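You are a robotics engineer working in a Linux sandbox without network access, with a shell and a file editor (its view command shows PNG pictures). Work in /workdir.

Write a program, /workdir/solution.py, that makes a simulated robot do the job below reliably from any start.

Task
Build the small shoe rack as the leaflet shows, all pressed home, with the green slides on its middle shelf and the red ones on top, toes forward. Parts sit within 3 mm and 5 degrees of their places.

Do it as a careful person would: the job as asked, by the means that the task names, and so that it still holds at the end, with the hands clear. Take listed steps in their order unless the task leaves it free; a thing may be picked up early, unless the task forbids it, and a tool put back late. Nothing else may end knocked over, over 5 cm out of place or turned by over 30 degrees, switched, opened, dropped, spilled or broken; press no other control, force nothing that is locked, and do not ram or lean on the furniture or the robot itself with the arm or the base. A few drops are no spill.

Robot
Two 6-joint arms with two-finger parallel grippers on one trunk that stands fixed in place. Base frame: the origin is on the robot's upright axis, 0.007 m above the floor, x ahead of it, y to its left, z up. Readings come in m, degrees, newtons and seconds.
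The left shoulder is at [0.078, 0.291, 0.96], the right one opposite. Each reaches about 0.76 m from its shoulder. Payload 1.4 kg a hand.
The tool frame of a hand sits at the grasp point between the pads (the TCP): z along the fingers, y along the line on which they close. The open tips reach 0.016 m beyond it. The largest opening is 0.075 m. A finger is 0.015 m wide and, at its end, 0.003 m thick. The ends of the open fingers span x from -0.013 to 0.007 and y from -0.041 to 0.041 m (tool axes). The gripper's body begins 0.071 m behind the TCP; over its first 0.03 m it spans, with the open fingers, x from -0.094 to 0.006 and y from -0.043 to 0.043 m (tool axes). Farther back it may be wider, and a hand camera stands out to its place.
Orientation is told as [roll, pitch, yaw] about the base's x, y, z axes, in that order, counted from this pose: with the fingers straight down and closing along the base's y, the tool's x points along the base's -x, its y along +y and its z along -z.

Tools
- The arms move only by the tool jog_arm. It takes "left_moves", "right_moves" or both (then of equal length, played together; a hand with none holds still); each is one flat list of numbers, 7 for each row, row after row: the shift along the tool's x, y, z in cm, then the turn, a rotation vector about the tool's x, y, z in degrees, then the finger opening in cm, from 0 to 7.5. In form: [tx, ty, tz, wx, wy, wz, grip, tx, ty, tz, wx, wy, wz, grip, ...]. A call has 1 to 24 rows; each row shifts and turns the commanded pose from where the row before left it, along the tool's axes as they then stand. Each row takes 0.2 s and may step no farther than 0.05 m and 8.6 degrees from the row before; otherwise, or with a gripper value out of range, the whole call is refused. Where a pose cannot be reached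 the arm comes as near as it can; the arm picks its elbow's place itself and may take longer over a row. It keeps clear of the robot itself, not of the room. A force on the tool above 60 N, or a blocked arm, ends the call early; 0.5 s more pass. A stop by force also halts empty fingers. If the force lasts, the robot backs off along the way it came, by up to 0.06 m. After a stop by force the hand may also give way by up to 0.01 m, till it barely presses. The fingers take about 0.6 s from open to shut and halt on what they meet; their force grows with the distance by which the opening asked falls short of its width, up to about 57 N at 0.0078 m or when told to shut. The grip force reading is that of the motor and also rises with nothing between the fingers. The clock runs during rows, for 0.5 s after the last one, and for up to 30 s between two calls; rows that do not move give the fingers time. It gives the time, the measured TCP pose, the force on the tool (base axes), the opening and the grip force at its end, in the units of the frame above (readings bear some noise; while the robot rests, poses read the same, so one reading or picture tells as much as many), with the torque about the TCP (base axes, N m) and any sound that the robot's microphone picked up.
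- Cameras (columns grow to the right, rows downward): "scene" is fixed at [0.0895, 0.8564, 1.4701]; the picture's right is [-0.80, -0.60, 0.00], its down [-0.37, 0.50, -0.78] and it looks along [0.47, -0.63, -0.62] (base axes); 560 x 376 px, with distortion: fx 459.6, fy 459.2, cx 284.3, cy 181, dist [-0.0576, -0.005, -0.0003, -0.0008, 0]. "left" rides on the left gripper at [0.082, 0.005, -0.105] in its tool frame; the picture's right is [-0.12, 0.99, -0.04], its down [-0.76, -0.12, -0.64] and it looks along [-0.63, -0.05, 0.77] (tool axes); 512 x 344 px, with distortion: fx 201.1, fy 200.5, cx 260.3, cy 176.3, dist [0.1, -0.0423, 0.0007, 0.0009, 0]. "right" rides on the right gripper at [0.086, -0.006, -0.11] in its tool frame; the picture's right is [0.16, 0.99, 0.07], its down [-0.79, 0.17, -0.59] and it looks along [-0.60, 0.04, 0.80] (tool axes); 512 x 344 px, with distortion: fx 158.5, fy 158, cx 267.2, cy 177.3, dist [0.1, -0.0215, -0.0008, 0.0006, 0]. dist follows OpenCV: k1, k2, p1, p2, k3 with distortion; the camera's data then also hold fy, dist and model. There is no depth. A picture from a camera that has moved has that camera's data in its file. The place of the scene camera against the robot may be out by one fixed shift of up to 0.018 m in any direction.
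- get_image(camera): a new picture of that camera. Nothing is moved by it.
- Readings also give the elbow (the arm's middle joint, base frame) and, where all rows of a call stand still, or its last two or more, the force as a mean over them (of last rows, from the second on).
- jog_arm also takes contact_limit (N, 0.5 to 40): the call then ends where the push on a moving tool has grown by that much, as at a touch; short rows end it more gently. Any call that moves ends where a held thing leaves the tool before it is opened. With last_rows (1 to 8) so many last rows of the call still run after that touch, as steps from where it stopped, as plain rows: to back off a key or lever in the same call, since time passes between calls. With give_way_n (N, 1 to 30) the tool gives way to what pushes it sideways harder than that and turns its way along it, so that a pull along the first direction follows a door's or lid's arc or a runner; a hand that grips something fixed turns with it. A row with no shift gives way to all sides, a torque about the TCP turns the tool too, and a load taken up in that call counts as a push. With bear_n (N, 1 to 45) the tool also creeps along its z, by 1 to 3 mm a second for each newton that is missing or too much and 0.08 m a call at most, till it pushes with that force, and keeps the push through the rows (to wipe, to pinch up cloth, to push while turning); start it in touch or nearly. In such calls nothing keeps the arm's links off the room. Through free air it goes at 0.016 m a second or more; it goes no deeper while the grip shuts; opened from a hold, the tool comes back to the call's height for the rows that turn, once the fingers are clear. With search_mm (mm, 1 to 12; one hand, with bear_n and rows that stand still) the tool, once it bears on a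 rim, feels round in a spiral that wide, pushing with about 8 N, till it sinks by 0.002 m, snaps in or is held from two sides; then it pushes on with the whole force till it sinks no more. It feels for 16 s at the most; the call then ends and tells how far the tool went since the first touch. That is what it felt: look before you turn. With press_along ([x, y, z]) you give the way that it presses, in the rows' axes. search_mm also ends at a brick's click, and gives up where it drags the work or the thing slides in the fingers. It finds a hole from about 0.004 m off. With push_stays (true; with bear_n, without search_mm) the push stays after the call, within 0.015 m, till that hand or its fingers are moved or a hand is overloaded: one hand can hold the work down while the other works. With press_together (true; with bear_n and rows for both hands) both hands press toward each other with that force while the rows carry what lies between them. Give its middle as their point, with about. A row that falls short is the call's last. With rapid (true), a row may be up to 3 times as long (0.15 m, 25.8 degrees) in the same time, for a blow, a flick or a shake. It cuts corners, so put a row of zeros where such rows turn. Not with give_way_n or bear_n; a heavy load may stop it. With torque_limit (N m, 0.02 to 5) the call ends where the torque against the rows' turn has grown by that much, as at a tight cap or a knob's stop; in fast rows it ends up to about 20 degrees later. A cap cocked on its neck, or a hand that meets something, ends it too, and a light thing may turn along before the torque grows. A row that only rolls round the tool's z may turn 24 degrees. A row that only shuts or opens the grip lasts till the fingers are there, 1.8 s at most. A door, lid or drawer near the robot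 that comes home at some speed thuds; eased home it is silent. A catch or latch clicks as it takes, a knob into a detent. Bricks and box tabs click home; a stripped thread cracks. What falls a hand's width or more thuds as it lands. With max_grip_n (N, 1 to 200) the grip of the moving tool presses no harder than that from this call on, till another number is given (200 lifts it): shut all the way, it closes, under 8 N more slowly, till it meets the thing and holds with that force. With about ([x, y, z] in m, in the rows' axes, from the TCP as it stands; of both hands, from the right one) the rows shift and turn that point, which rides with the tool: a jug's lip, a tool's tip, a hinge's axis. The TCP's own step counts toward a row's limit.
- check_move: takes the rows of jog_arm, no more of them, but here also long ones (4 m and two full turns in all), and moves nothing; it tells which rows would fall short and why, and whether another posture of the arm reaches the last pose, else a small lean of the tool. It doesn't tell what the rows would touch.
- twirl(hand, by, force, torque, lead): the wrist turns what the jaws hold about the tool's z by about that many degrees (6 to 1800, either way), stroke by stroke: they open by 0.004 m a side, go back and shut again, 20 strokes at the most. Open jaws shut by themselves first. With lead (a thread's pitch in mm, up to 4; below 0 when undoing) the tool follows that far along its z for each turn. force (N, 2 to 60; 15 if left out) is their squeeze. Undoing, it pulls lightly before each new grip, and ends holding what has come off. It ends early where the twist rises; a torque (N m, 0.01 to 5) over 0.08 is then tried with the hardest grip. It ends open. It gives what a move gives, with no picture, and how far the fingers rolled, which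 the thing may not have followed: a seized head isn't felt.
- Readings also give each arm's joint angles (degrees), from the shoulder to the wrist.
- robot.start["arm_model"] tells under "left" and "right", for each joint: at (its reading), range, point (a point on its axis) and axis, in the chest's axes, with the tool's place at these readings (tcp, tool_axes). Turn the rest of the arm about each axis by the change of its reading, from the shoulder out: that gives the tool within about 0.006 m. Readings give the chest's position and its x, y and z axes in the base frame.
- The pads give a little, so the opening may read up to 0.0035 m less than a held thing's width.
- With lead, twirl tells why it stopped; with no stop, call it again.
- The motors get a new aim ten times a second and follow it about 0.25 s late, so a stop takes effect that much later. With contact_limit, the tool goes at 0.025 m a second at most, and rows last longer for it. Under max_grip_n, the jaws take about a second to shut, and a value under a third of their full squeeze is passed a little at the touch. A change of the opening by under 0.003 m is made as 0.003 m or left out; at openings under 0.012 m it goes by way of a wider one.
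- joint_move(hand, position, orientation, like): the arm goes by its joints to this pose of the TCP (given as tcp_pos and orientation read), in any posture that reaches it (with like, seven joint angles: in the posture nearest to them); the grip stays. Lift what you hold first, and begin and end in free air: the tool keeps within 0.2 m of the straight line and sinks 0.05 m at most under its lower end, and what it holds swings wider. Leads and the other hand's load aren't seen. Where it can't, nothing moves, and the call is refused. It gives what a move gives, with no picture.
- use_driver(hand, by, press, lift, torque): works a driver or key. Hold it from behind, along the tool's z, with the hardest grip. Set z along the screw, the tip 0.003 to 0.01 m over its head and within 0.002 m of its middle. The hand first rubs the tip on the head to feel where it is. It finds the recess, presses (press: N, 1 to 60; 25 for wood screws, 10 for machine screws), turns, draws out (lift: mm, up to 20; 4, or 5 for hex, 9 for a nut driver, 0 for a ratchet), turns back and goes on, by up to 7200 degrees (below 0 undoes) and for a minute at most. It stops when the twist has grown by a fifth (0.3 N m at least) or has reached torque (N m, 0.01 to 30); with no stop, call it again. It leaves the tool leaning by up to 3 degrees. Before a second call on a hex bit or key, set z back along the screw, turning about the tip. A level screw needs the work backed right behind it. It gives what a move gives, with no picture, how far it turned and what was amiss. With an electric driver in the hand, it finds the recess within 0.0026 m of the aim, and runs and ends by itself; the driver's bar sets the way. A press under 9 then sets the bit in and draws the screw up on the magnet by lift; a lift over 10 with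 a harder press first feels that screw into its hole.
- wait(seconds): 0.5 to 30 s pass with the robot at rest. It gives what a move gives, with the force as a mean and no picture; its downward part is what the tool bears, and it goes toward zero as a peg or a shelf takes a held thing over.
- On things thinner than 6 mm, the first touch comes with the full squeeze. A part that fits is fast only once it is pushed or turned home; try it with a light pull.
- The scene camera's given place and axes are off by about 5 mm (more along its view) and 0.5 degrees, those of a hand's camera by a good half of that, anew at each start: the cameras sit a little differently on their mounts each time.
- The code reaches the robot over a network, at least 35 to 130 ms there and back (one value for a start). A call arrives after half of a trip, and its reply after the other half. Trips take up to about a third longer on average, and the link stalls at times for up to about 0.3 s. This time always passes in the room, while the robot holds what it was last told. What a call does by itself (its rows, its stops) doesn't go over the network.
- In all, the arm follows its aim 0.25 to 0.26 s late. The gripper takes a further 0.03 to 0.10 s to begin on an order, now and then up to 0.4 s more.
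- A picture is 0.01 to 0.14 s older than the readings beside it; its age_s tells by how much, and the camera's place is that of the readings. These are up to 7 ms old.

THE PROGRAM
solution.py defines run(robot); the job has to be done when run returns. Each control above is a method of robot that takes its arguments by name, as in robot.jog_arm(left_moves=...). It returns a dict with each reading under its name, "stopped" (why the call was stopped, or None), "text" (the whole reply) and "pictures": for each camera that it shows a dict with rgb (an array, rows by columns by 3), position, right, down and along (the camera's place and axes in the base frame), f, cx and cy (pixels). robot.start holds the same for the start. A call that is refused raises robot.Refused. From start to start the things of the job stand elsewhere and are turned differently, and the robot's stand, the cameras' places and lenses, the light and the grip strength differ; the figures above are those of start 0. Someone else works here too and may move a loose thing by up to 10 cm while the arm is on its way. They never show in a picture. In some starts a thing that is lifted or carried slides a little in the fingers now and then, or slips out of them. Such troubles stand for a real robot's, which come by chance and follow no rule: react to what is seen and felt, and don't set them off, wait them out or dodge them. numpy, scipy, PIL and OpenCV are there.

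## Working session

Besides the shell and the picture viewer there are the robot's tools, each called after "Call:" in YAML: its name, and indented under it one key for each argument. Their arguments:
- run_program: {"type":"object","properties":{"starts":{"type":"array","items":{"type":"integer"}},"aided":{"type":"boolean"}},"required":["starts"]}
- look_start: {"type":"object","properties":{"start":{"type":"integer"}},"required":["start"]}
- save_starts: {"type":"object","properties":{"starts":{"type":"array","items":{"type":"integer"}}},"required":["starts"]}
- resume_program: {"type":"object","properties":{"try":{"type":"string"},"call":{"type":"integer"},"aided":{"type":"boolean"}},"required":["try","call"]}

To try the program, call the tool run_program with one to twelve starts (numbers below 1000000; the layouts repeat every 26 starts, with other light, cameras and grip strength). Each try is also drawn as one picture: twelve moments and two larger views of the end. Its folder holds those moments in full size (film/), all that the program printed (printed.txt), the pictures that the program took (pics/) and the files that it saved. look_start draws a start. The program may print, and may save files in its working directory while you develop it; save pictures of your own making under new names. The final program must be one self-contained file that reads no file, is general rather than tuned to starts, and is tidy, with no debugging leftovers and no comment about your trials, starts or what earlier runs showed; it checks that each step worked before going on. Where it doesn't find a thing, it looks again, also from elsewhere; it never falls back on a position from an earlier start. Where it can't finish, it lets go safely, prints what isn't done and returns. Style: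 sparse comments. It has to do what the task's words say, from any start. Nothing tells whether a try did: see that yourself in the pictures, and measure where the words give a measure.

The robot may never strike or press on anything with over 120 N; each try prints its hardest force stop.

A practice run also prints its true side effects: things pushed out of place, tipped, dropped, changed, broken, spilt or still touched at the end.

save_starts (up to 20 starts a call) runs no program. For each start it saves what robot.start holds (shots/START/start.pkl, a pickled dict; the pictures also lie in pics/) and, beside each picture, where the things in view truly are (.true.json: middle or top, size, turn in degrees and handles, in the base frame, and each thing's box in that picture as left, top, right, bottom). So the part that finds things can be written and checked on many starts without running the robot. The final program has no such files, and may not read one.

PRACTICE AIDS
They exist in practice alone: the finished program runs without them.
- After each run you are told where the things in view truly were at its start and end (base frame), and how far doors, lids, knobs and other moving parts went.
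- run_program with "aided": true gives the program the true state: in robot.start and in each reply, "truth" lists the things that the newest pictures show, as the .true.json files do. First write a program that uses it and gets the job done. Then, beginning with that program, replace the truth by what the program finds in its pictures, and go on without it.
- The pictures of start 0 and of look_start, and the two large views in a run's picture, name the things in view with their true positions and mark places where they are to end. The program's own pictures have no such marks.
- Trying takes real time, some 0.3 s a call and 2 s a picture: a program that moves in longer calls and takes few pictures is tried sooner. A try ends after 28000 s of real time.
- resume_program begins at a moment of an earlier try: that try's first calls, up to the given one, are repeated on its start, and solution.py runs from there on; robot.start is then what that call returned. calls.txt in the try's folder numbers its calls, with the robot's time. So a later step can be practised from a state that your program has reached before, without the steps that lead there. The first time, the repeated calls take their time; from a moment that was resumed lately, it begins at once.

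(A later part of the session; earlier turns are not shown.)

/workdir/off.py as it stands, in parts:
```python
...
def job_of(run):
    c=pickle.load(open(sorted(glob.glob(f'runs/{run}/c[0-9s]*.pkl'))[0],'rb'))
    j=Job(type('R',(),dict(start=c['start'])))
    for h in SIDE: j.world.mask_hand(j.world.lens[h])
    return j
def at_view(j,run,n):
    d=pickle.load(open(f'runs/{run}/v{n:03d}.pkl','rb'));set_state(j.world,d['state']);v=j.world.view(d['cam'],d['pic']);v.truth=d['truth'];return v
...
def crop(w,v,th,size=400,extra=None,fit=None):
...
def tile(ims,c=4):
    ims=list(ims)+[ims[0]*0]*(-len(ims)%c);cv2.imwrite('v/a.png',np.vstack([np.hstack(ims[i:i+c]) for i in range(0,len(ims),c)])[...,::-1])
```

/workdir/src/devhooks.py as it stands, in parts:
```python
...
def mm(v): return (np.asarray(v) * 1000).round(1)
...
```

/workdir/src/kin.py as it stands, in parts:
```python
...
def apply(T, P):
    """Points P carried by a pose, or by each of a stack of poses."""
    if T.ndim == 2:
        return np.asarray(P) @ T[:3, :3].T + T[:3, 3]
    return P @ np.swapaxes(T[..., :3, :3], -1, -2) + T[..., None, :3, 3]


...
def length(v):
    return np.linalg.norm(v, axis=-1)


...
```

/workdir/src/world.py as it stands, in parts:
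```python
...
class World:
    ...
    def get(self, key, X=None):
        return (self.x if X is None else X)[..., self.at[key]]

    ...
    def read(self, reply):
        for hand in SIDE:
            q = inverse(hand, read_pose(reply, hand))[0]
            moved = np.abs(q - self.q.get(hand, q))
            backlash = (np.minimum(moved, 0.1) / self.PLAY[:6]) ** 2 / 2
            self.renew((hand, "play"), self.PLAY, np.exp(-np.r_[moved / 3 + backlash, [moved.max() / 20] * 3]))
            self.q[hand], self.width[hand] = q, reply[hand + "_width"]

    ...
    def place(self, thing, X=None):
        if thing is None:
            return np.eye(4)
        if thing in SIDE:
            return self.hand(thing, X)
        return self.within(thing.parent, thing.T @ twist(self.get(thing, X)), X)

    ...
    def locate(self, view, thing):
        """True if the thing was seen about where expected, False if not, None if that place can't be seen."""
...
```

```bash
cd /workdir && awk '/STEP 1 /,/STEP 2 /' runs/029_start42/log.txt | cut -c1-170 | head -70; cat sheet.py; cat mv.py; cat off.py
```

```text
[   85 #62] STEP 1 a tube on the blue shelf
[   89 #63] > take right tube13 tilt 18
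[   92 #66]   view 35 right bl0(532,1.00,0.9) cr2(229,0.97,0.5) tu10(43,0.69,1.4) tu11(37,0.77,1.4) tu12(58,0.76,0.7) tu13(53,0.76,0.6) tu15(49,0.75,1.6)
[   92 #66]   view 36 scene bl0(577,0.98,0.9) cr2(533,0.99,0.4) pi1(198,0.99,0.2) tu12(61,0.90,0.5)
[   94 #69]   view 37 right bl0(513,0.98,0.7) cr2(180,0.96,0.6) tu10(46,0.70,0.5) tu11(45,0.85,0.7) tu12(56,0.77,0.9) tu13(56,0.79,0.1) tu15(28,0.67,0.3)
[   94 #69]   view 38 scene bl0(576,0.99,0.4) cr2(533,0.99,0.2) pi1(183,0.99,0.1) tu12(55,0.83,0.1)
[   97 #72]   view 39 right bl0(404,0.94,2.3) cr2(99,0.83,0.3) tu10(63,0.82,1.2) tu11(59,0.92,0.5) tu13(52,0.80,0.6)
[   97 #72]   view 40 scene bl0(571,0.99,0.3) cr2(533,0.99,0.1) pi1(186,0.99,0.1) tu12(39,0.87,0.1)
[   97 #72] grip miss [ 1.3 -2.4  1. ] [0.06 0.33 0.2 ]
[  100 #74] width 0.0138 0.01500593484770759
[  106 #77]   view 41 right bl0(511,0.99,0.3) cr2(448,1.00,0.2) tu13(53,0.73,0.2)
[  106 #77] slip [-0.1  0.1  0. ] [ 0.   -0.05  0.  ]
[  108 #79]   view 42 right bl0(539,1.00,0.6) cr2(114,1.00,0.5) pi1(201,0.99,0.9) tu13(59,0.80,0.6)
[  108 #79] slip [0.1 0.  0.2] [-0.16  0.13  0.05]
[  108 #79] CHECKPOINT s1
[  108 #79] > watch left  
[  113 #83]   view 43 left bl0(417,0.97,0.7) pi1(188,0.94,0.3) tu13(78,0.83,0.2)
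[  113 #83]   view 44 right bl0(368,1.00,0.6) pi1(199,0.97,0.6) tu13(58,0.79,0.5)
[  113 #83]   view 45 scene bl0(408,0.97,0.1) cr2(592,1.00,0.2)
[  118 #87]   view 46 right bl0(370,0.99,0.6) pi1(196,0.98,0.6) tu13(59,0.80,0.2)
[  118 #87]   view 47 left bl0(410,0.96,0.3) pi1(178,0.91,0.4) tu13(84,0.88,0.7)
[  118 #87] seen [ 0.1 -0.4  3.3] [4.1 2.  0.5]
[  118 #87] sink
[  120 #90]   view 48 right bl0(366,0.98,0.8) pi1(197,0.98,0.8) tu13(54,0.90,0.1)
[  120 #90]   view 49 left bl0(409,0.97,0.3) pi1(181,0.92,0.2) tu13(78,0.93,0.1)
[  120 #90] seen [ 1.  -0.2 -2.7] [3.2 0.7 0.6]
[  120 #90] sink
[  122 #93]   view 50 right bl0(370,0.98,1.0) pi1(190,0.98,0.6) tu13(52,0.90,0.2)
[  122 #93]   view 51 left bl0(410,0.96,0.3) pi1(183,0.93,0.2) tu13(77,0.96,0.1)
[  122 #93] seen [ 3.2  0.5 -5.6] [-2.  -1.5 -0.2]
[  133 #101] > release right
[  144 #105] push right 21.671514350867653 [0.003 0.    0.016]
[  148 #108]   view 52 right bl0(559,1.00,0.6) cr2(295,1.00,0.2) pi1(121,0.98,0.4) !tu13(23,0.29,1.4)
[  148 #108]   view 53 scene bl0(580,1.00,0.2) cr2(532,0.98,0.1) pi1(554,0.98,0.3) !tu13(28,0.29,0.5)
[  148 #108] TROUBLE the tube isn't seen where it should be
[  148 #108] > recover
[  149 #109] > release right
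[  158 #116]   view 54 scene pi1(546,1.00,0.2) cr2(264,0.92,0.1) !BL3(0,0.00,0.0) S:tu3=False gr4(131,0.98,0.2) gr5(91,0.89,0.6) re6(131,0.98,0.2) re7(82,0.86,0.1) !tu13(
[  158 #116]   view 55 left cr2(592,1.00,0.6) bl0(566,0.98,0.1) pi1(222,0.97,0.2) BL3(65,0.80,2.5) gr4(88,0.97,0.4) re6(118,1.00,0.1) re7(75,1.00,0.4) !tu13(48,0.42,0.5) 
[  158 #116]   view 56 right bl0(580,1.00,0.9) pi1(574,1.00,0.4) cr2(406,0.99,0.4) !BL3(22,0.30,1.0) gr5(91,0.91,0.8) re6(87,1.00,0.4) re7(115,1.00,0.5) !tu13(13,0.13,0.4
[  166 #121]   view 57 scene cr2(592,1.00,0.1) bl0(400,1.00,0.3) !BL3(35,0.35,0.5) gr4(127,0.95,0.2) re6(131,0.98,0.0)
[  166 #121]   view 58 left bl0(578,0.99,0.3) pi1(416,0.97,0.2) cr2(268,1.00,0.4) gr5(82,1.00,1.1) re7(82,1.00,0.3) !tu13(24,0.22,0.4) S:tu13=False
[  166 #121]   view 59 right bl0(579,0.99,0.4) cr2(570,1.00,0.2) pi1(183,1.00,0.4) gr4(114,0.92,0.2) re6(124,0.98,0.3) !tu13(43,0.48,0.8) S:tu13=58,0.98
[  171 #122] > take right tube15 tilt 18
[  174 #125]   view 60 right bl0(167,1.00,0.6) cr2(515,1.00,0.4) tu12(22,0.63,3.1) !tu15(8,0.11,4.7)
[  174 #125]   view 61 scene bl0(530,1.00,0.1) cr2(538,0.99,0.1) pi1(138,0.99,0.1) tu9(55,0.74,2.2)
[  176 #128]   view 62 right bl0(167,1.00,1.4) cr2(487,1.00,0.4) tu12(34,0.74,1.0) !tu15(13,0.17,4.3)
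[  176 #128]   view 63 scene bl0(526,0.99,0.1) cr2(538,0.99,0.1) pi1(147,0.98,0.2) tu9(52,0.78,1.1)
[  179 #131]   view 64 right bl0(139,0.99,0.3) cr2(434,1.00,0.8) !tu12(32,0.56,0.6) !tu15(34,0.40,5.2)
[  179 #131]   view 65 scene bl0(504,1.00,0.1) cr2(538,0.99,0.1) pi1(214,1.00,0.2) tu9(63,0.76,0.6)
[  179 #131] grip miss [ 0.2 -0.1  0.4] [-0.17  0.05 -0.18]
[  181 #132] width 0.0136 0.01502238987382697
[  185 #135]   view 66 right bl0(431,1.00,0.4) cr2(431,1.00,0.2) !tu15(37,0.51,2.4) !tu15(38,0.54,2.4) tu15(54,0.77,1.5)
[  185 #135] slip [-1.2  0.3 -0.3] [-2.38 -2.2   0.78]
[  187 #137]   view 67 right bl0(568,0.99,0.4) cr2(326,0.99,0.1) pi1(134,0.99,0.4) tu15(59,0.86,1.6)
[  187 #137] slip [-2.5  0.2 -3.3] [-2.67 -0.77  0.86]
[  187 #137] CHECKPOINT s1
[  187 #137] > watch left  
[  192 #141]   view 68 left bl0(495,0.99,0.2) pi1(283,0.96,0.3) tu15(74,0.89,2.6)
[  192 #141]   view 69 right bl0(484,0.99,0.2) cr2(166,0.99,0.1) pi1(131,0.96,0.3) tu15(54,0.77,0.6)
[  192 #141]   view 70 scene bl0(442,1.00,0.1) cr2(592,1.00,0.1)
[  198 #145]   view 71 right bl0(508,0.99,0.9) cr2(125,1.00,0.5) pi1(124,0.95,0.5) tu15(54,0.77,0.7)
[  198 #145]   view 72 left bl0(494,0.99,0.3) pi1(273,0.96,0.4) tu15(86,0.90,0.3)
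[  198 #145] seen [ 0.4 -0.6  7.8] [1.6 1.4 0.5]
[  198 #145] sink
[  200 #148]   view 73 right bl0(526,0.99,0.7) cr2(134,0.99,0.2) pi1(130,0.94,0.5) tu15(50,0.93,0.5)
[  200 #148]   view 74 left bl0(492,0.99,0.3) pi1(272,0.96,0.2) tu15(78,0.97,0.4)
[  200 #148] seen [-0.8 -1.2 -5.6] [ 2.   1.9 -0.2]
[  200 #148] sink
[  202 #151]   view 75 right bl0(530,0.99,0.4) cr2(131,1.00,0.5) pi1(132,0.95,0.4) tu15(47,0.90,0.2)
import sys,cv2,numpy as np,glob
ims=[];cols=2;W=800
for a in sys.argv[1:]:
    if a.startswith('c='): cols=int(a[2:]);W=1600//cols
    elif 'start' in a: d='runs/'+a
    else: ims.append(cv2.imread('%s/o%03d.jpg'%(d,int(a))))
ims=[cv2.resize(i,(W,W*344//512),interpolation=cv2.INTER_AREA) for i in ims];ims+=[ims[0]*0]*(-len(ims)%cols)
cv2.imwrite('v/a.png',np.vstack([np.hstack(ims[i:i+cols]) for i in range(0,len(ims),cols)]))
exec(open('off.py').read())
M=pickle.load(open(f'runs/{sys.argv[1]}/moves.pkl','rb'))
for m in M:
    if (sys.argv[2]==m[1]) if len(sys.argv)==3 else float(sys.argv[2])<=m[-1]<=float(sys.argv[3]):
        A,B=forward(m[0],m[3])[0],forward(m[0],m[5])[0]
        print(m[0][0],m[1],m[-1],len(m[6]),'F',m[7],'at',B[:3,3].round(3),'tilt %.0f'%(180-tilt_of(B)),'moved',mm(B[:3,3]-A[:3,3]),'lead',(m[4]-m[5]).round(1))
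"""Offline replay helpers."""
import os,sys
os.environ['MODS']='kin shapes cam world arms eyes plan job devhooks';os.environ['OMP_NUM_THREADS']=os.environ['OPENBLAS_NUM_THREADS']='1'
exec(open('/workdir/dev.py').read())
def log(*a): print(*a)
def job_of(run):
    c=pickle.load(open(sorted(glob.glob(f'runs/{run}/c[0-9s]*.pkl'))[0],'rb'))
    j=Job(type('R',(),dict(start=c['start'])))
    for h in SIDE: j.world.mask_hand(j.world.lens[h])
    return j
def at_view(j,run,n):
    d=pickle.load(open(f'runs/{run}/v{n:03d}.pkl','rb'));set_state(j.world,d['state']);v=j.world.view(d['cam'],d['pic']);v.truth=d['truth'];return v
def overlay(w,v,things=None,k=2,fits=()):
    im=cv2.resize(v.rgb,None,fx=k,fy=k,interpolation=cv2.INTER_CUBIC)
    for t in (w.known() if things is None else things):
        T=scaled(inv(w.camera(v.camera))@w.place(t),1/w.size);uv,ok=v.project(apply(T,t.shape.edges(inv(T)[:3,3])[:,:3]))
        for u in uv[ok]: cv2.circle(im,tuple(int(a) for a in (u+.5)*k),0 if k<3 else 1,(255,0,255),-1)
    for f in fits:
        if f and f.count:
            for u,m in zip(f.uv,f.met): cv2.circle(im,tuple(int(a) for a in (u+.5)*k),1,(0,255,0) if m else (255,0,0),-1)
    cv2.drawContours(im,[c*k for c in cv2.findContours(v.mask,cv2.RETR_LIST,cv2.CHAIN_APPROX_SIMPLE)[0]],-1,(255,255,0))
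    return im if v.camera=='scene' else im[::-1,::-1]
def crop(w,v,th,size=400,extra=None,fit=None):
    T=scaled(inv(w.camera(v.camera))@w.place(th),1/w.size);uv,ok=v.project(apply(T,th.shape.edges(inv(T)[:3,3])[:,:3]))
    c=((uv.min(0)+uv.max(0))/2);r=np.ptp(uv,axis=0).max()*.62;k=size/2/r
    im=cv2.warpAffine(v.rgb,np.array([[k,0,size/2-k*c[0]],[0,k,size/2-k*c[1]]]),(size,size),flags=cv2.INTER_CUBIC)
    im=np.uint8(255*(im/255)**.7)
    if fit is None:
        for u in uv[ok]: cv2.circle(im,tuple(int(round(a)) for a in (u-c)*k+size/2),1,(255,0,255),-1)
    elif fit and fit.count:
        for u,m in zip(fit.uv,fit.met): cv2.circle(im,tuple(int(round(a)) for a in (u-c)*k+size/2),1,(0,0,255) if m else (255,0,255),-1)
    return im if v.camera=='scene' else im[::-1,::-1]
def tile(ims,c=4):
    ims=list(ims)+[ims[0]*0]*(-len(ims)%c);cv2.imwrite('v/a.png',np.vstack([np.hstack(ims[i:i+c]) for i in range(0,len(ims),c)])[...,::-1])
```

```bash
cd /workdir && python sheet.py c=2 029_start42 46 47 48 49 50 51 && python mv.py 029_start42 112 135
```

```text
l travel 113.3 17 F [-2.4  2.   0. ] at [ 0.484 -0.067  0.859] tilt 47 moved [ 265.9 -491.6 -194.4] lead [ 0.5  0.6 -0.7 -0.7 -0.6  1. ]
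r glide 115.3 2 F [4.  1.7 0.7] at [ 0.544 -0.17   0.9  ] tilt 17 moved [  3.6   2.  -14.5] lead [-0.1 -0.  -0.8  0.2 -0.3  0.4]
r approach 118.1 9 F [4.1 2.  0.5] at [ 0.544 -0.171  0.894] tilt 17 moved [-0.1 -1.  -6.6] lead [ 0.  -0.  -0.6  0.  -0.3  0.4]
r sink 120.2 4 F [3.2 0.7 0.6] at [ 0.545 -0.17   0.887] tilt 17 moved [ 0.7  0.7 -6.2] lead [-0.  -0.1 -0.1 -0.3 -0.4  0.5]
r sink 122.4 4 F [-2.  -1.5 -0.2] at [ 0.547 -0.17   0.884] tilt 17 moved [ 1.7  0.1 -3.6] lead [-0.  -0.1  0.6 -0.7 -0.3  0.4]
r press 124.1 2 F [-3.4 -1.1 -0.6] at [ 0.54  -0.171  0.874] tilt 15 moved [-6.3 -1.4 -9.3] lead [-0.   0.4 -0.3  0.7 -0.   0.1]
r press 125.5 2 F [ 0.7 -0.2 13.2] at [ 0.54  -0.172  0.872] tilt 15 moved [-0.8 -0.6 -2.4] lead [0.  1.2 0.  1.6 0.  0.2]
r press 126.6 1 F [-1.5 -0.8 23.1] at [ 0.539 -0.171  0.87 ] tilt 15 moved [-0.8  0.7 -1.9] lead [-0.1  2.   0.3  2.4  0.2  0.1]
r press 127.8 1 F [-0.3  0.2 25.6] at [ 0.537 -0.172  0.864] tilt 14 moved [-1.9 -0.6 -5.6] lead [-0.1  1.9  1.   2.6  0.3 -0. ]
r press 129.0 1 F [-0.5 -0.5 30.7] at [ 0.536 -0.172  0.862] tilt 14 moved [-0.5 -0.2 -2.3] lead [-0.1  2.2  1.4  2.7  0.4 -0. ]
r press 130.2 1 F [-1.1 -0.3 35.6] at [ 0.541 -0.172  0.859] tilt 14 moved [ 4.3  0.3 -3. ] lead [-0.   2.5  1.7  4.1  0.6 -0.1]
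r press 131.3 1 F [ 0.8  0.4 40.1] at [ 0.54  -0.171  0.858] tilt 14 moved [-0.2  0.4 -1.4] lead [-0.1  2.9  2.   5.1  0.9 -0.1]
r press 133.1 4 F [-0.8  0.  -0.3] at [ 0.547 -0.171  0.881] tilt 17 moved [ 6.9  0.4 22.8] lead [ 0.  -0.5  0.2  0.1  0.3  0. ]
r grip 134.9 1 F [5.3 1.3 0. ] at [ 0.544 -0.171  0.881] tilt 17 moved [-2.8 -0.4  0.3] lead [-0.   0.2 -0.9  0.3  0.4 -0. ]
```

View /workdir/v/a.png

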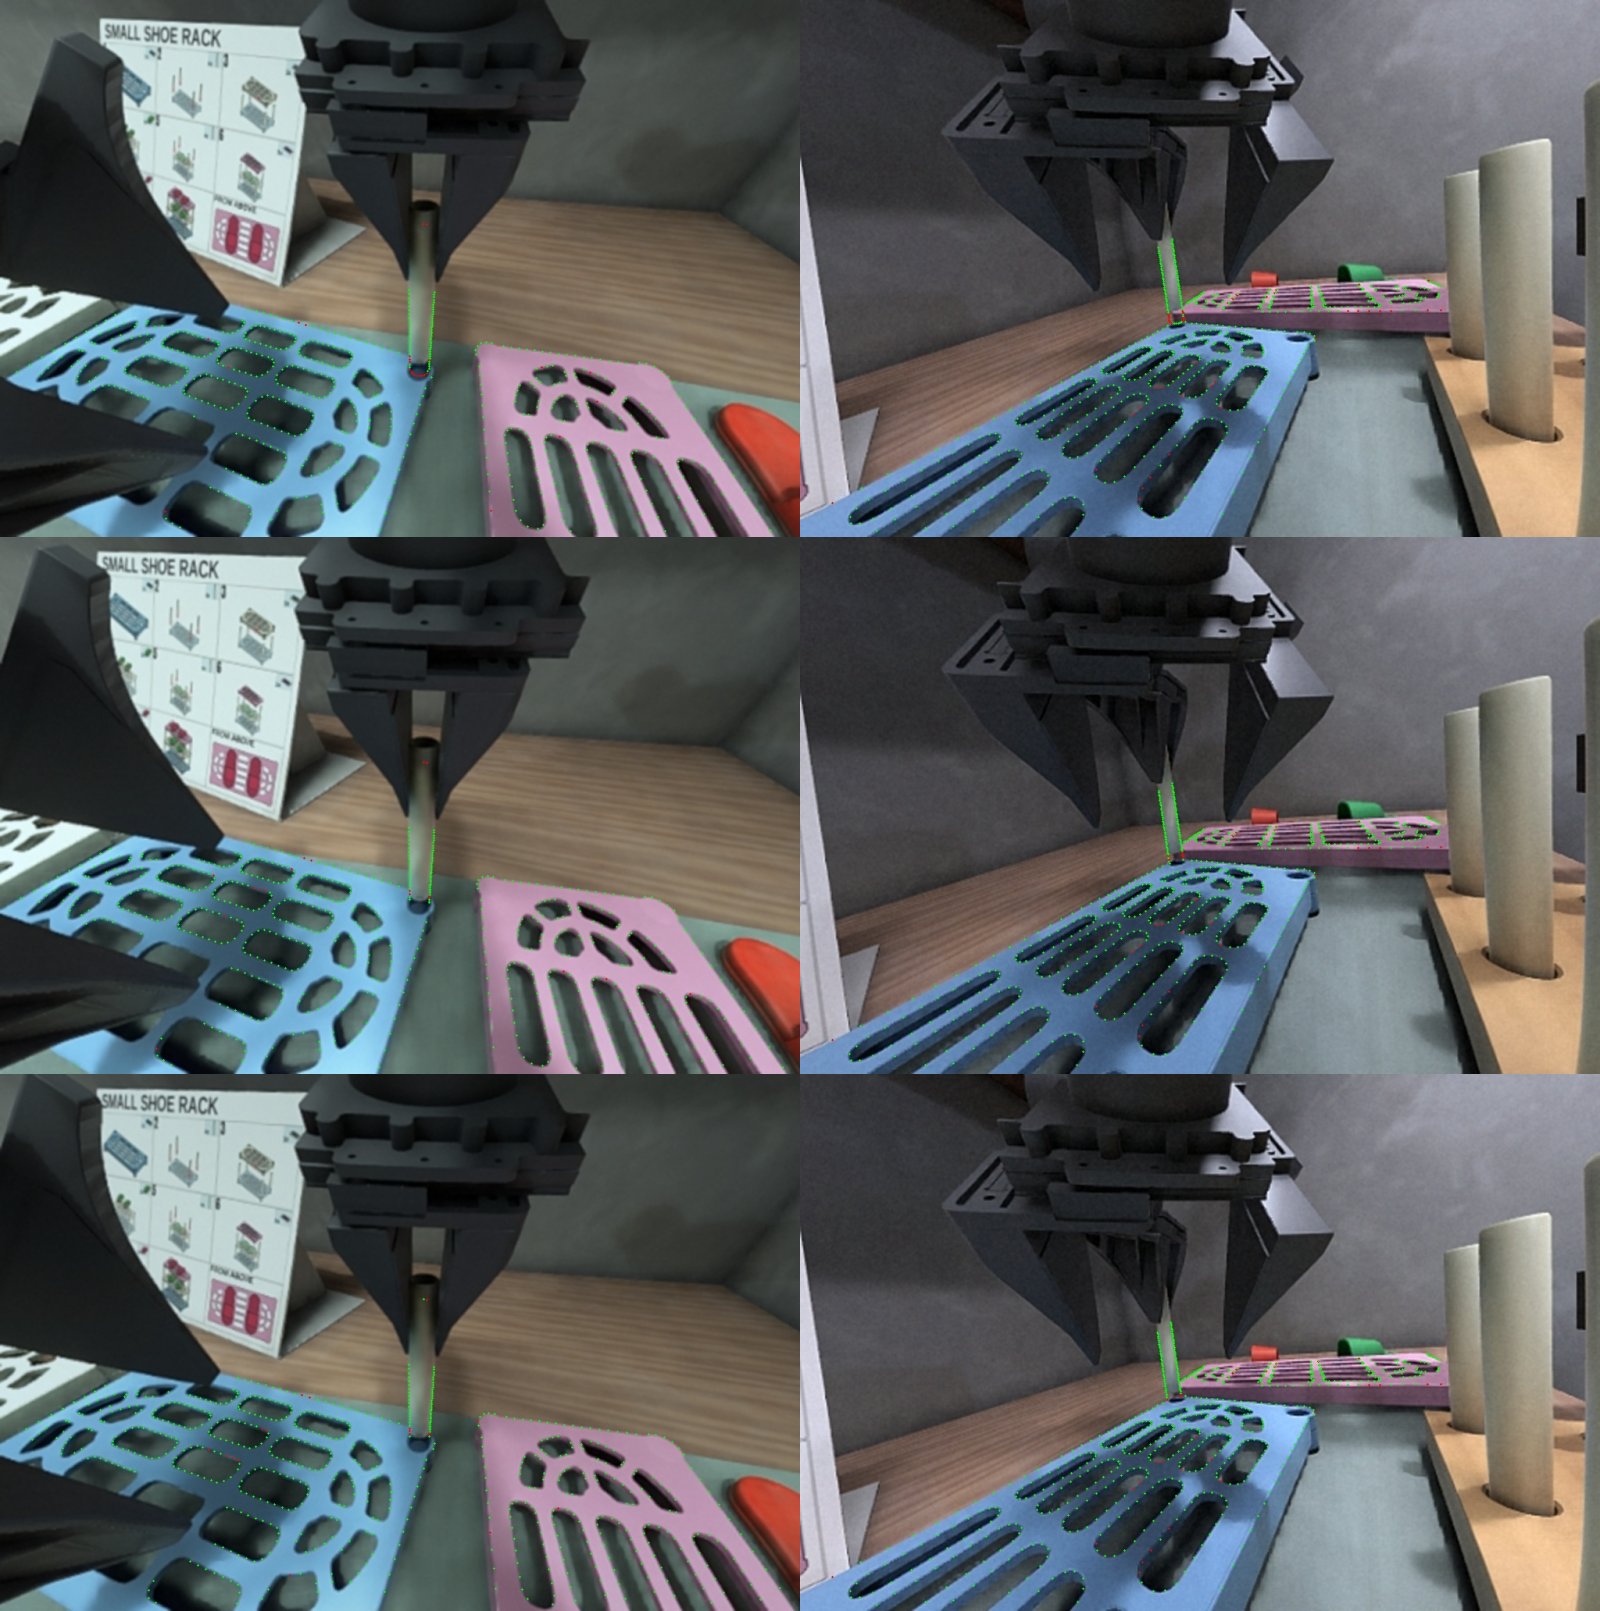

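```bash
cd /workdir && cat > t9.py <<'E'
exec(open('off.py').read())
run=sys.argv[1];j=job_of(run);w=j.world;k=int(sys.argv[2]);ims=[]
for n in map(int,sys.argv[3:]):
    v=at_view(j,run,n);th=w.things[k]
    for s in w.shelves: w.locate(v,s)
    ims.append(crop(w,v,th,400))
    T=w.place(th);c=apply(T,th.shape.middle*w.size)
    tr=[u for u in v.truth if u['name']=='short tube'];b=[u for u in v.truth if 'blue' in u['name']]
    if tr and b:
        off=apply(w.place(w.shelves[0]),w.shelves[0].shape.middle*w.size)-b[0]['centre']
        u=min(tr,key=lambda u:length(c-off-u['centre']));print(n,v.camera,'est-true (rel. blue)',mm(c-off-u['centre']),'true',u['centre'],u.get('size'))
tile(ims,4)
E
python t9.py 029_start42 13 37 39 41 42 43 44 46 47
```

```text
37 right est-true (rel. blue) [  0.8  -1.3 -10.4] true [0.312, -0.016, 0.824] [0.015, 0.015, 0.119]
39 right est-true (rel. blue) [  0.9  -1.4 -10.2] true [0.312, -0.016, 0.824] [0.015, 0.015, 0.119]
41 right est-true (rel. blue) [  2.4  -1.2 -12.6] true [0.393, -0.033, 0.969] [0.015, 0.015, 0.119]
42 right est-true (rel. blue) [  1.1   0.5 -14.1] true [0.539, -0.171, 0.886] [0.015, 0.015, 0.119]
43 left est-true (rel. blue) [  0.7   1.4 -14.1] true [0.539, -0.172, 0.886] [0.015, 0.015, 0.119]
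44 right est-true (rel. blue) [  0.8   1.2 -14.2] true [0.539, -0.172, 0.886] [0.015, 0.015, 0.119]
46 right est-true (rel. blue) [  1.8   0.5 -14.3] true [0.542, -0.17, 0.865] [0.015, 0.015, 0.119]
47 left est-true (rel. blue) [  2.5   0.4 -13.6] true [0.542, -0.17, 0.865] [0.015, 0.015, 0.119]
```

View /workdir/v/a.png

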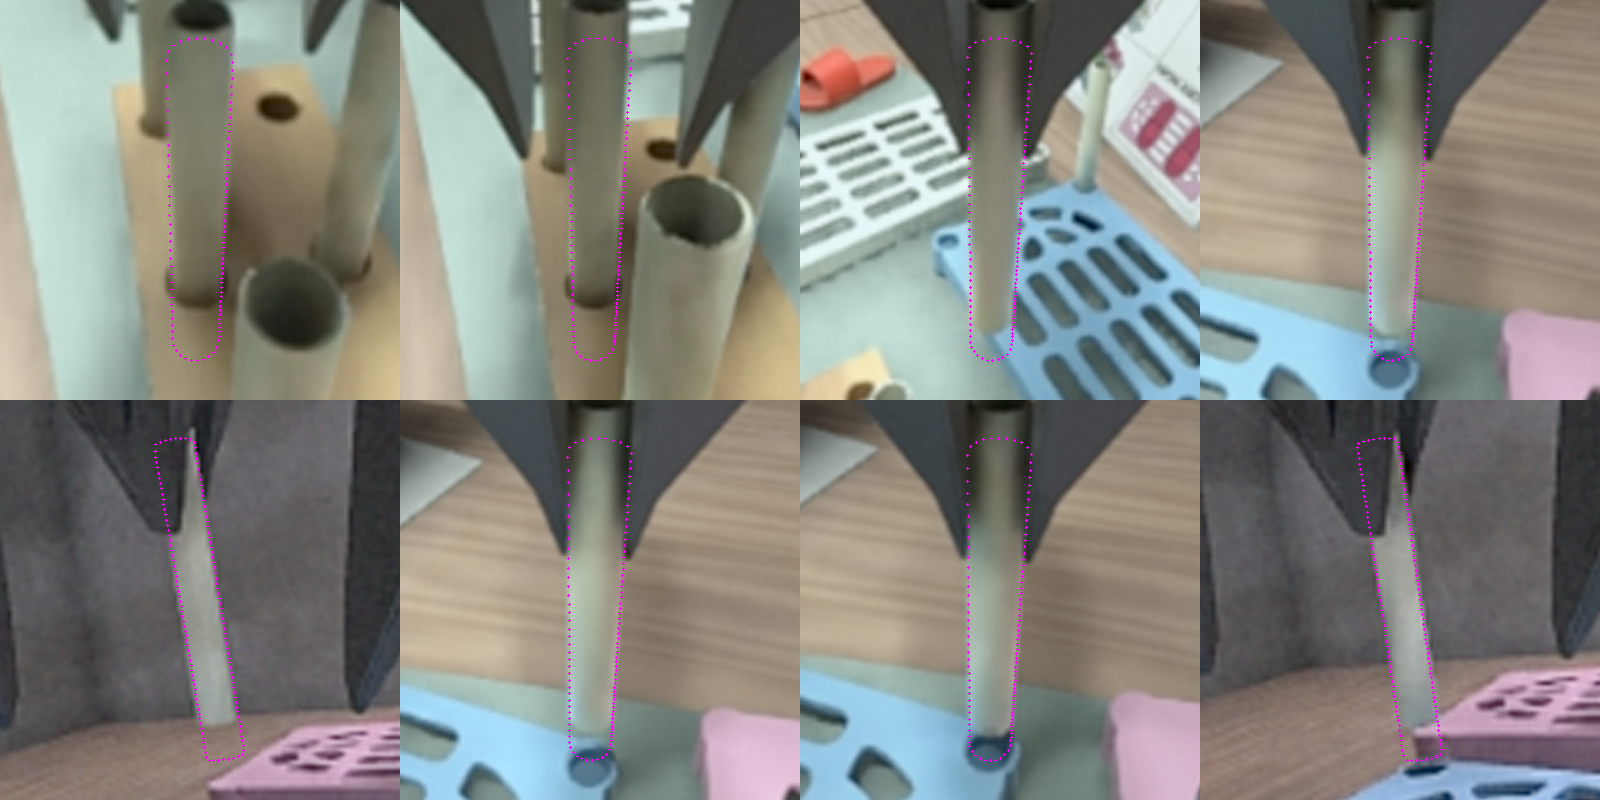

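```bash
cd /workdir && head -c 3000 runs/029_start37/log.txt | grep -v "  view" | head -2 | cut -c1-260; grep -v "  view" runs/029_start37/log.txt | head -1 | cut -c1-260;  awk '/STEP 5 /,/STEP 9 /' runs/029_start37/log.txt | grep -v "  view\|CHECKPOINT\|sink" | cut -c1-130 | head -130
```

```text
[   22 #15] cre [ 13. -10.  -0.] -2.0 | blu [  6. -11.  -0.] -1.2 | pin [-0. -8. -0.] -1.8 | tub [ 7. -6. -1.] -1.9 | gre [ 17. -14.  -0.] -2.1 | gre [ 17. -11.   1.] -1.7 | red [-4. -4.  2.] -1.6 | red [ -4. -13.  -1.] -2.2 0.989034611688298
[   22 #15] CHECKPOINT 0
[   22 #15] cre [ 13. -10.  -0.] -2.0 | blu [  6. -11.  -0.] -1.2 | pin [-0. -8. -0.] -1.8 | tub [ 7. -6. -1.] -1.9 | gre [ 17. -14.  -0.] -2.1 | gre [ 17. -11.   1.] -1.7 | red [-4. -4.  2.] -1.6 | red [ -4. -13.  -1.] -2.2 0.989034611688298
[  325 #266] STEP 5 a green slide
[  330 #267] > take left green slide5 tilt 33
[  333 #270] TROUBLE the green slide isn't seen where it should be
[  333 #270] > recover
[  352 #283] > take left green slide5 tilt 25
[  360 #292] grip miss [ 0.7 -0.5 -0.3] [ 0.27  0.1  -0.01]
[  362 #293] width 0.042 0.055121612937447696
[  367 #296] slip [-2.7  0.   3.9] [ 0.44 -1.14 -1.17]
[  369 #298] slip [-2.7  0.2  3.5] [ 0.41 -1.69 -1.44]
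[  369 #298] > watch right  
[  379 #306] seen [-1.2  1.7  6.9] [-1.2  1.5  7. ] [-1.   0.  -1.5]
[  382 #309] seen [1.  0.1 4.3] [ 1.  -0.2  4.2] [ 3.9 -2.   0.5]
[  384 #312] seen [ 1.1 -0.3  0.2] [ 1.1 -0.1  0. ] [ 2.4 -2.6  0.2]
[  384 #312] > release left cream shelf0
[  388 #317] slide off [-1.7  0.8 -0.2] [-0.04  0.07 -0.88]
[  388 #317] STEP 6 a green slide
[  393 #318] > take left green slide4 tilt 15
[  402 #327] grip miss [-0.8 -1.   0.4] [-0.13 -0.31  0.25]
[  405 #328] width 0.0409 0.0551913533252857
[  407 #329] > put_down left 
[  412 #331] slip [-0.8  0.   0.2] [ 0.08  0.28 -0.37]
[  414 #333] slip [-0.9  0.1  0.4] [ 0.08  0.13 -0.36]
[  416 #334] > release left
[  420 #336] > take left green slide4 tilt 41
[  433 #346] grip miss [0.  2.5 0.2] [-0.   -0.18  0.24]
[  438 #348] width 0.0403 0.05519173967743622
[  453 #351] slip [-1.   0.2 -0.9] [0.17 0.63 0.15]
[  455 #353] slip [-0.8  0.2 -1.1] [0.24 0.73 0.16]
[  458 #355] slip [-0.7  0.2 -1.1] [0.36 0.8  0.16]
[  460 #357] slip [-0.8  0.2 -1.2] [0.54 0.97 0.12]
[  460 #357] > watch right  
[  470 #365] seen [-0.4  0.2  4.8] [-0.4  0.7  5.2] [ 0.8 -0.9  0.5]
[  472 #368] seen [-0.5 -0.2 -0.1] [-0.5  0.4  0.2] [-0.1  0.2  1.8]
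[  472 #368] > release left cream shelf0
[  476 #373] slide off [ 0.2  2.5 -0. ] [-0.05 -0.19 -0.3 ]
[  476 #373] TROUBLE the green slide lies off its place
[  476 #373] > recover
[  491 #381] > take right green slide4 tilt 25
[  499 #390] grip miss [-0.7 -1.   1.7] [0.24 0.09 0.45]
[  503 #392] width 0.043 0.0552630400254681
[  506 #395] slip [-2.4  0.4  5.9] [ 0.08  1.04 -1.42]
[  506 #395] > watch left  
[  515 #403] seen [-1.   0.2  7.2] [-1.   0.4  7.3] [-0.1  0.4  0.3]
[  517 #406] seen [-1.9 -0.1 -0.7] [-1.9  0.4 -0.5] [0.1 1.5 6.8]
[  521 #409] seen [0.9 1.1 3.6] [0.8 0.6 3.1] [ 0.  -0.2  1.9]
[  525 #412] seen [-1.  -0.1  2.8] [-1.  -0.3  2.6] [-0.4 -0.2  0.2]
[  527 #415] seen [-1.6 -0.9  0.1] [-1.5 -0.4  0.7] [-1.5  1.6  6.7]
[  531 #418] seen [0.8 0.1 3.4] [ 0.8 -0.2  3.2] [0.3 0.2 0.7]
[  532 #421] seen [ 0.5 -0.3  0.8] [ 0.4 -0.6  0.7] [0.1 0.  6.1]
[  532 #421] > release right cream shelf0
[  537 #426] slide off [-1.1  0.2 -0.3] [0.02 0.08 0.05]
[  537 #426] STEP 7 a tube on the cream shelf
[  540 #427] > take right tube10 tilt 24
[  549 #436] grip miss [1.4 1.1 0.7] [-0.23  0.2  -0.22]
[  551 #437] width 0.0147 0.015793899925916424
[  555 #440] slip [-0.7 -0.  -0.4] [-0.21 -0.52  0.07]
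[  557 #442] slip [-0.8 -0.  -0.4] [-0.13 -0.85  0.04]
[  557 #442] > watch left  
[  569 #451] seen [-0.2 -1.   6.5] [1.6 0.8 1. ]
[  572 #454] seen [0.  0.3 3.6] [2.1 1.1 0.2]
[  574 #457] seen [ 0.9  0.9 -3.9] [1.7 0.3 1.9]
[  577 #460] seen [  1.4   1.6 -11.9] [1.9 2.  0.7]
[  581 #462] ROBOT None ['heard: snap']
[  582 #464] > release right
[  586 #466] STEP 8 a tube on the cream shelf
[  588 #467] > take left tube13 tilt 30
[  596 #476] grip miss [1.5 1.  0.7] [-0.04  0.07 -0.11]
[  598 #477] width 0.0147 0.0157958798582384
[  603 #480] slip [-0.4 -0.1 -0.1] [ 0.03 -0.51  0.01]
[  605 #482] slip [-0.4 -0.   0. ] [ 0.19 -0.49 -0.1 ]
[  605 #482] > watch right  
[  613 #490] seen [ 0.1 -1.2  7.5] [ 2.9 -1.6 -0.4]
[  617 #493] seen [0.5 1.2 3.3] [ 2.4 -1.5  1.2]
[  620 #496] seen [0.7 1.1 3. ] [ 2.1 -1.8  1.3]
[  623 #499] seen [0.2 0.5 2.7] [ 1.9 -1.2  0.5]
[  625 #502] seen [ 0.2  0.1 -4.4] [ 1.3 -1.3  0. ]
[  627 #505] seen [ 0.4  0.  -9.1] [ 1.4 -0.1  2.2]
[  633 #508] ROBOT None ['heard: snap']
[  635 #510] > release left
[  638 #512] STEP 9 a tube on the cream shelf
```

```bash
cd /workdir && awk '/STEP 9 /,/STEP 11 /' runs/029_start37/log.txt | grep -v "CHECKPOINT\|sink" | sed -E 's/(bl|cr|pi)[0-9]\([^)]*\) //g' | cut -c1-130 | head -130
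```

```text
[  638 #512] STEP 9 a tube on the cream shelf
[  641 #513] > take right tube8 tilt 36
[  646 #516]   view 264 right tu8(81,0.98,0.9) tu9(80,0.89,1.1)
[  646 #516]   view 265 scene tu9(18,0.62,0.5)
[  647 #519]   view 266 right tu8(88,0.97,0.6) tu9(72,0.82,0.5)
[  647 #519]   view 267 scene !tu9(13,0.45,0.2)
[  650 #522]   view 268 right tu8(91,0.94,0.4) tu9(56,0.86,0.2)
[  650 #522]   view 269 scene !tu9(7,0.37,0.2)
[  650 #522] grip miss [ 0.5 -0.3  0.2] [-0.19  0.28  0.23]
[  652 #523] width 0.0147 0.01579879495607741
[  658 #526]   view 270 right tu8(70,0.81,1.1)
[  658 #526] slip [-0.8  0.  -0.2] [-0.05 -0.48  0.03]
[  660 #528]   view 271 right tu8(75,0.87,0.6)
[  660 #528] slip [-1.   0.  -0.4] [-0.16 -0.47  0.12]
[  660 #528] > watch left  
[  664 #532]   view 272 left tu8(90,1.00,0.7)
[  664 #532]   view 273 right tu8(73,0.86,0.6)
[  664 #532]   view 274 scene tu8(35,1.00,0.5)
[  669 #536]   view 275 right tu8(69,0.81,0.1)
[  669 #536]   view 276 left tu8(83,0.95,0.9)
[  669 #536] seen [-0.2 -0.4  5. ] [3.4 0.4 1.2]
[  671 #539]   view 277 right tu8(55,0.76,0.1)
[  671 #539]   view 278 left tu8(70,0.95,0.4)
[  671 #539] seen [ 0.4 -0.  -3.5] [3.5 0.9 1.7]
[  673 #542]   view 279 right tu8(54,0.81,0.1)
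[  673 #542]   view 280 left tu8(62,0.94,0.2)
[  673 #542] seen [ 0.5  0.4 -9.6] [1.4 1.1 3.1]
[  677 #543] ROBOT None ['heard: snap']
[  678 #545] > release right
[  682 #547] STEP 10 a tube on the cream shelf
[  685 #548] > take left tube9 tilt 54
[  690 #551]   view 281 left tu9(39,0.71,1.0)
[  690 #551]   view 282 scene pi2(542,1.00,0.6)
[  692 #554]   view 283 left tu9(57,0.83,0.5)
[  692 #554]   view 284 scene pi2(542,1.00,0.4)
[  694 #557]   view 285 left tu9(75,0.74,0.5)
[  694 #557]   view 286 scene pi2(542,1.00,0.3)
[  694 #557] grip miss [-0.1 -0.5 -0.7] [-0.09 -0.08 -0.01]
[  696 #558] width 0.0147 0.015803126085061157
[  702 #561]   view 287 left tu9(57,0.85,0.4)
[  702 #561] slip [ 0.1 -0.1 -0.1] [ 0.06 -0.04 -0.08]
[  705 #563]   view 288 left tu9(61,0.92,0.7)
[  705 #563] slip [ 0.3 -0.1 -0.5] [-0.02  0.19  0.08]
[  708 #565]   view 289 left tu9(58,0.87,0.4)
[  708 #565] slip [ 0.1 -0.1 -0.3] [-0.01  0.04  0.03]
[  708 #565] > watch right  
[  711 #569]   view 290 right tu9(81,0.96,1.2)
[  711 #569]   view 291 left tu9(61,0.88,1.4)
[  711 #569]   view 292 scene pi2(439,0.97,0.2)
[  716 #573]   view 293 left tu9(58,0.84,0.3)
[  716 #573]   view 294 right tu9(52,0.88,0.8)
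[  716 #573] seen [ 1.9 -0.2  7.7] [ 0.5 -1.1 -1.4]
[  719 #576]   view 295 left tu9(59,0.86,0.3)
[  719 #576]   view 296 right tu9(50,0.94,0.4)
[  719 #576] seen [1.3 0.8 3.3] [ 2.1 -2.6  0.6]
[  722 #579]   view 297 left tu9(59,0.86,0.3)
[  722 #579]   view 298 right tu9(51,0.91,0.3)
[  722 #579] seen [-0.3  1.   3. ] [ 2.2 -1.2  1.4]
[  725 #582]   view 299 left tu9(59,0.86,0.1)
[  725 #582]   view 300 right tu9(49,0.91,0.1)
[  725 #582] seen [ 0.7 -0.3  3.6] [ 2.4 -1.3  0.8]
[  727 #585]   view 301 left tu9(64,0.93,0.1)
[  727 #585]   view 302 right cr0(242,0.95,0.2)
[  727 #585] seen [ 2.   0.4 -1.5] [0.1 0.  3.6]
[  730 #588]   view 303 left tu9(58,0.84,0.1)
[  730 #588]   view 304 right tu9(51,0.96,0.8)
[  730 #588] seen [-1.9  0.6  0.5] [ 3.5 -2.1  0.5]
[  733 #591]   view 305 left tu9(64,0.93,0.2)
[  733 #591]   view 306 right tu9(35,0.69,0.6)
[  733 #591] seen [ 1.8 -1.2  3.1] [ 0.  -1.2  0.1]
[  735 #595]   view 307 right tu9(67,0.96,0.5)
[  735 #595]   view 308 left tu9(65,0.94,0.5)
[  735 #595]   view 309 scene pi2(439,0.97,0.1)
[  740 #599]   view 310 left tu9(65,0.94,0.2)
[  740 #599]   view 311 right tu9(48,0.86,0.5)
[  740 #599] seen [-1.3 -1.4  5.3] [ 1.2 -1.8  1.5]
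[  743 #602]   view 312 left tu9(63,0.91,0.2)
[  743 #602]   view 313 right tu9(40,0.78,0.5)
[  743 #602] seen [ 1.2 -1.3  3.4] [ 2.5 -1.9  0.5]
[  746 #605]   view 314 left tu9(62,0.90,0.2)
[  746 #605]   view 315 right tu9(44,0.88,0.8)
[  746 #605] seen [-1.2  1.1  2. ] [ 2.2 -2.2  1. ]
[  749 #608]   view 316 left tu9(66,0.96,0.1)
[  749 #608]   view 317 right tu9(45,0.90,0.7)
[  749 #608] seen [1.4 0.4 3.5] [ 3.  -2.9  0.1]
[  751 #611]   view 318 left tu9(64,0.93,0.3)
[  751 #611]   view 319 right cr0(242,0.95,0.2)
[  751 #611] seen [ 2.1  0.4 -1.6] [ 0.2 -2.   3.3]
[  754 #614]   view 320 left tu9(64,0.91,0.1)
[  754 #614]   view 321 right tu9(49,0.98,0.3)
[  754 #614] seen [0.3 0.4 3.9] [ 1.8 -1.6  1. ]
[  756 #617]   view 322 left tu9(64,0.91,0.1)
[  756 #617]   view 323 right cr0(241,0.95,0.2)
[  756 #617] seen [ 2.1  1.  -1.8] [ 0.4 -1.1  4.5]
[  760 #620]   view 324 left tu9(64,0.91,0.2)
[  760 #620]   view 325 right tu9(48,0.96,0.5)
[  760 #620] seen [0.6 0.4 3.5] [ 2.2 -2.5  1.7]
[  762 #623]   view 326 left tu9(65,0.93,0.1)
[  762 #623]   view 327 right cr0(240,0.94,0.2)
[  762 #623] seen [ 2.1  1.1 -1.3] [ 0.7 -2.3  3.7]
[  764 #627]   view 328 right tu9(68,0.99,0.5)
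[  764 #627]   view 329 left tu9(62,0.90,0.3)
[  764 #627]   view 330 scene pi2(440,0.97,0.1)
[  769 #631]   view 331 left tu9(65,0.94,0.2)
[  769 #631]   view 332 right tu9(40,0.77,0.8)
[  769 #631] seen [ 1.8 -1.2  6.4] [ 2.9 -2.1  1.2]
[  772 #634]   view 333 left tu9(64,0.93,0.2)
[  772 #634]   view 334 right cr0(241,0.95,0.2)
[  772 #634] seen [-1.5 -1.2  1.4] [ 2.6 -2.6  0.9]
[  775 #637]   view 335 left tu9(62,0.90,0.1)
[  775 #637]   view 336 right cr0(239,0.94,0.2)
[  775 #637] seen [ 0.5 -0.3  2.8] [ 2.8 -1.2  1. ]
[  777 #640]   view 337 left tu9(64,0.93,0.1)
[  777 #640]   view 338 right cr0(240,0.94,0.2)
[  777 #640] seen [ 1.2 -0.2 -1.2] [ 1.4 -1.2  1.7]
[  779 #643]   view 339 left tu9(65,0.94,0.1)
[  779 #643]   view 340 right cr0(241,0.95,0.1)
[  779 #643] seen [ 2.7  0.1 -1.9] [ 0.4 -1.3  4.3]
[  782 #646]   view 341 left tu9(65,0.94,0.1)
[  782 #646]   view 342 right tu9(45,0.90,0.4)
[  782 #646] seen [0.1 1.  3.9] [ 2.1 -1.4  1.3]
[  784 #649]   view 343 left tu9(65,0.94,0.1)
[  784 #649]   view 344 right cr0(241,0.95,0.1)
[  784 #649] seen [ 0.8  0.8 -1.4] [ 0.5 -1.9  3.9]
[  786 #652]   view 345 left tu9(65,0.94,0.1)
[  786 #652]   view 346 right cr0(242,0.95,0.1)
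[  786 #652] seen [ 2.4  1.4 -1.9] [-0.7 -1.5  5.5]
[  789 #655]   view 347 left tu9(65,0.94,0.1)
[  789 #655]   view 348 right cr0(241,0.95,0.2)
[  789 #655] seen [0.3 0.7 3.9] [ 3.1 -1.5  0.3]
```

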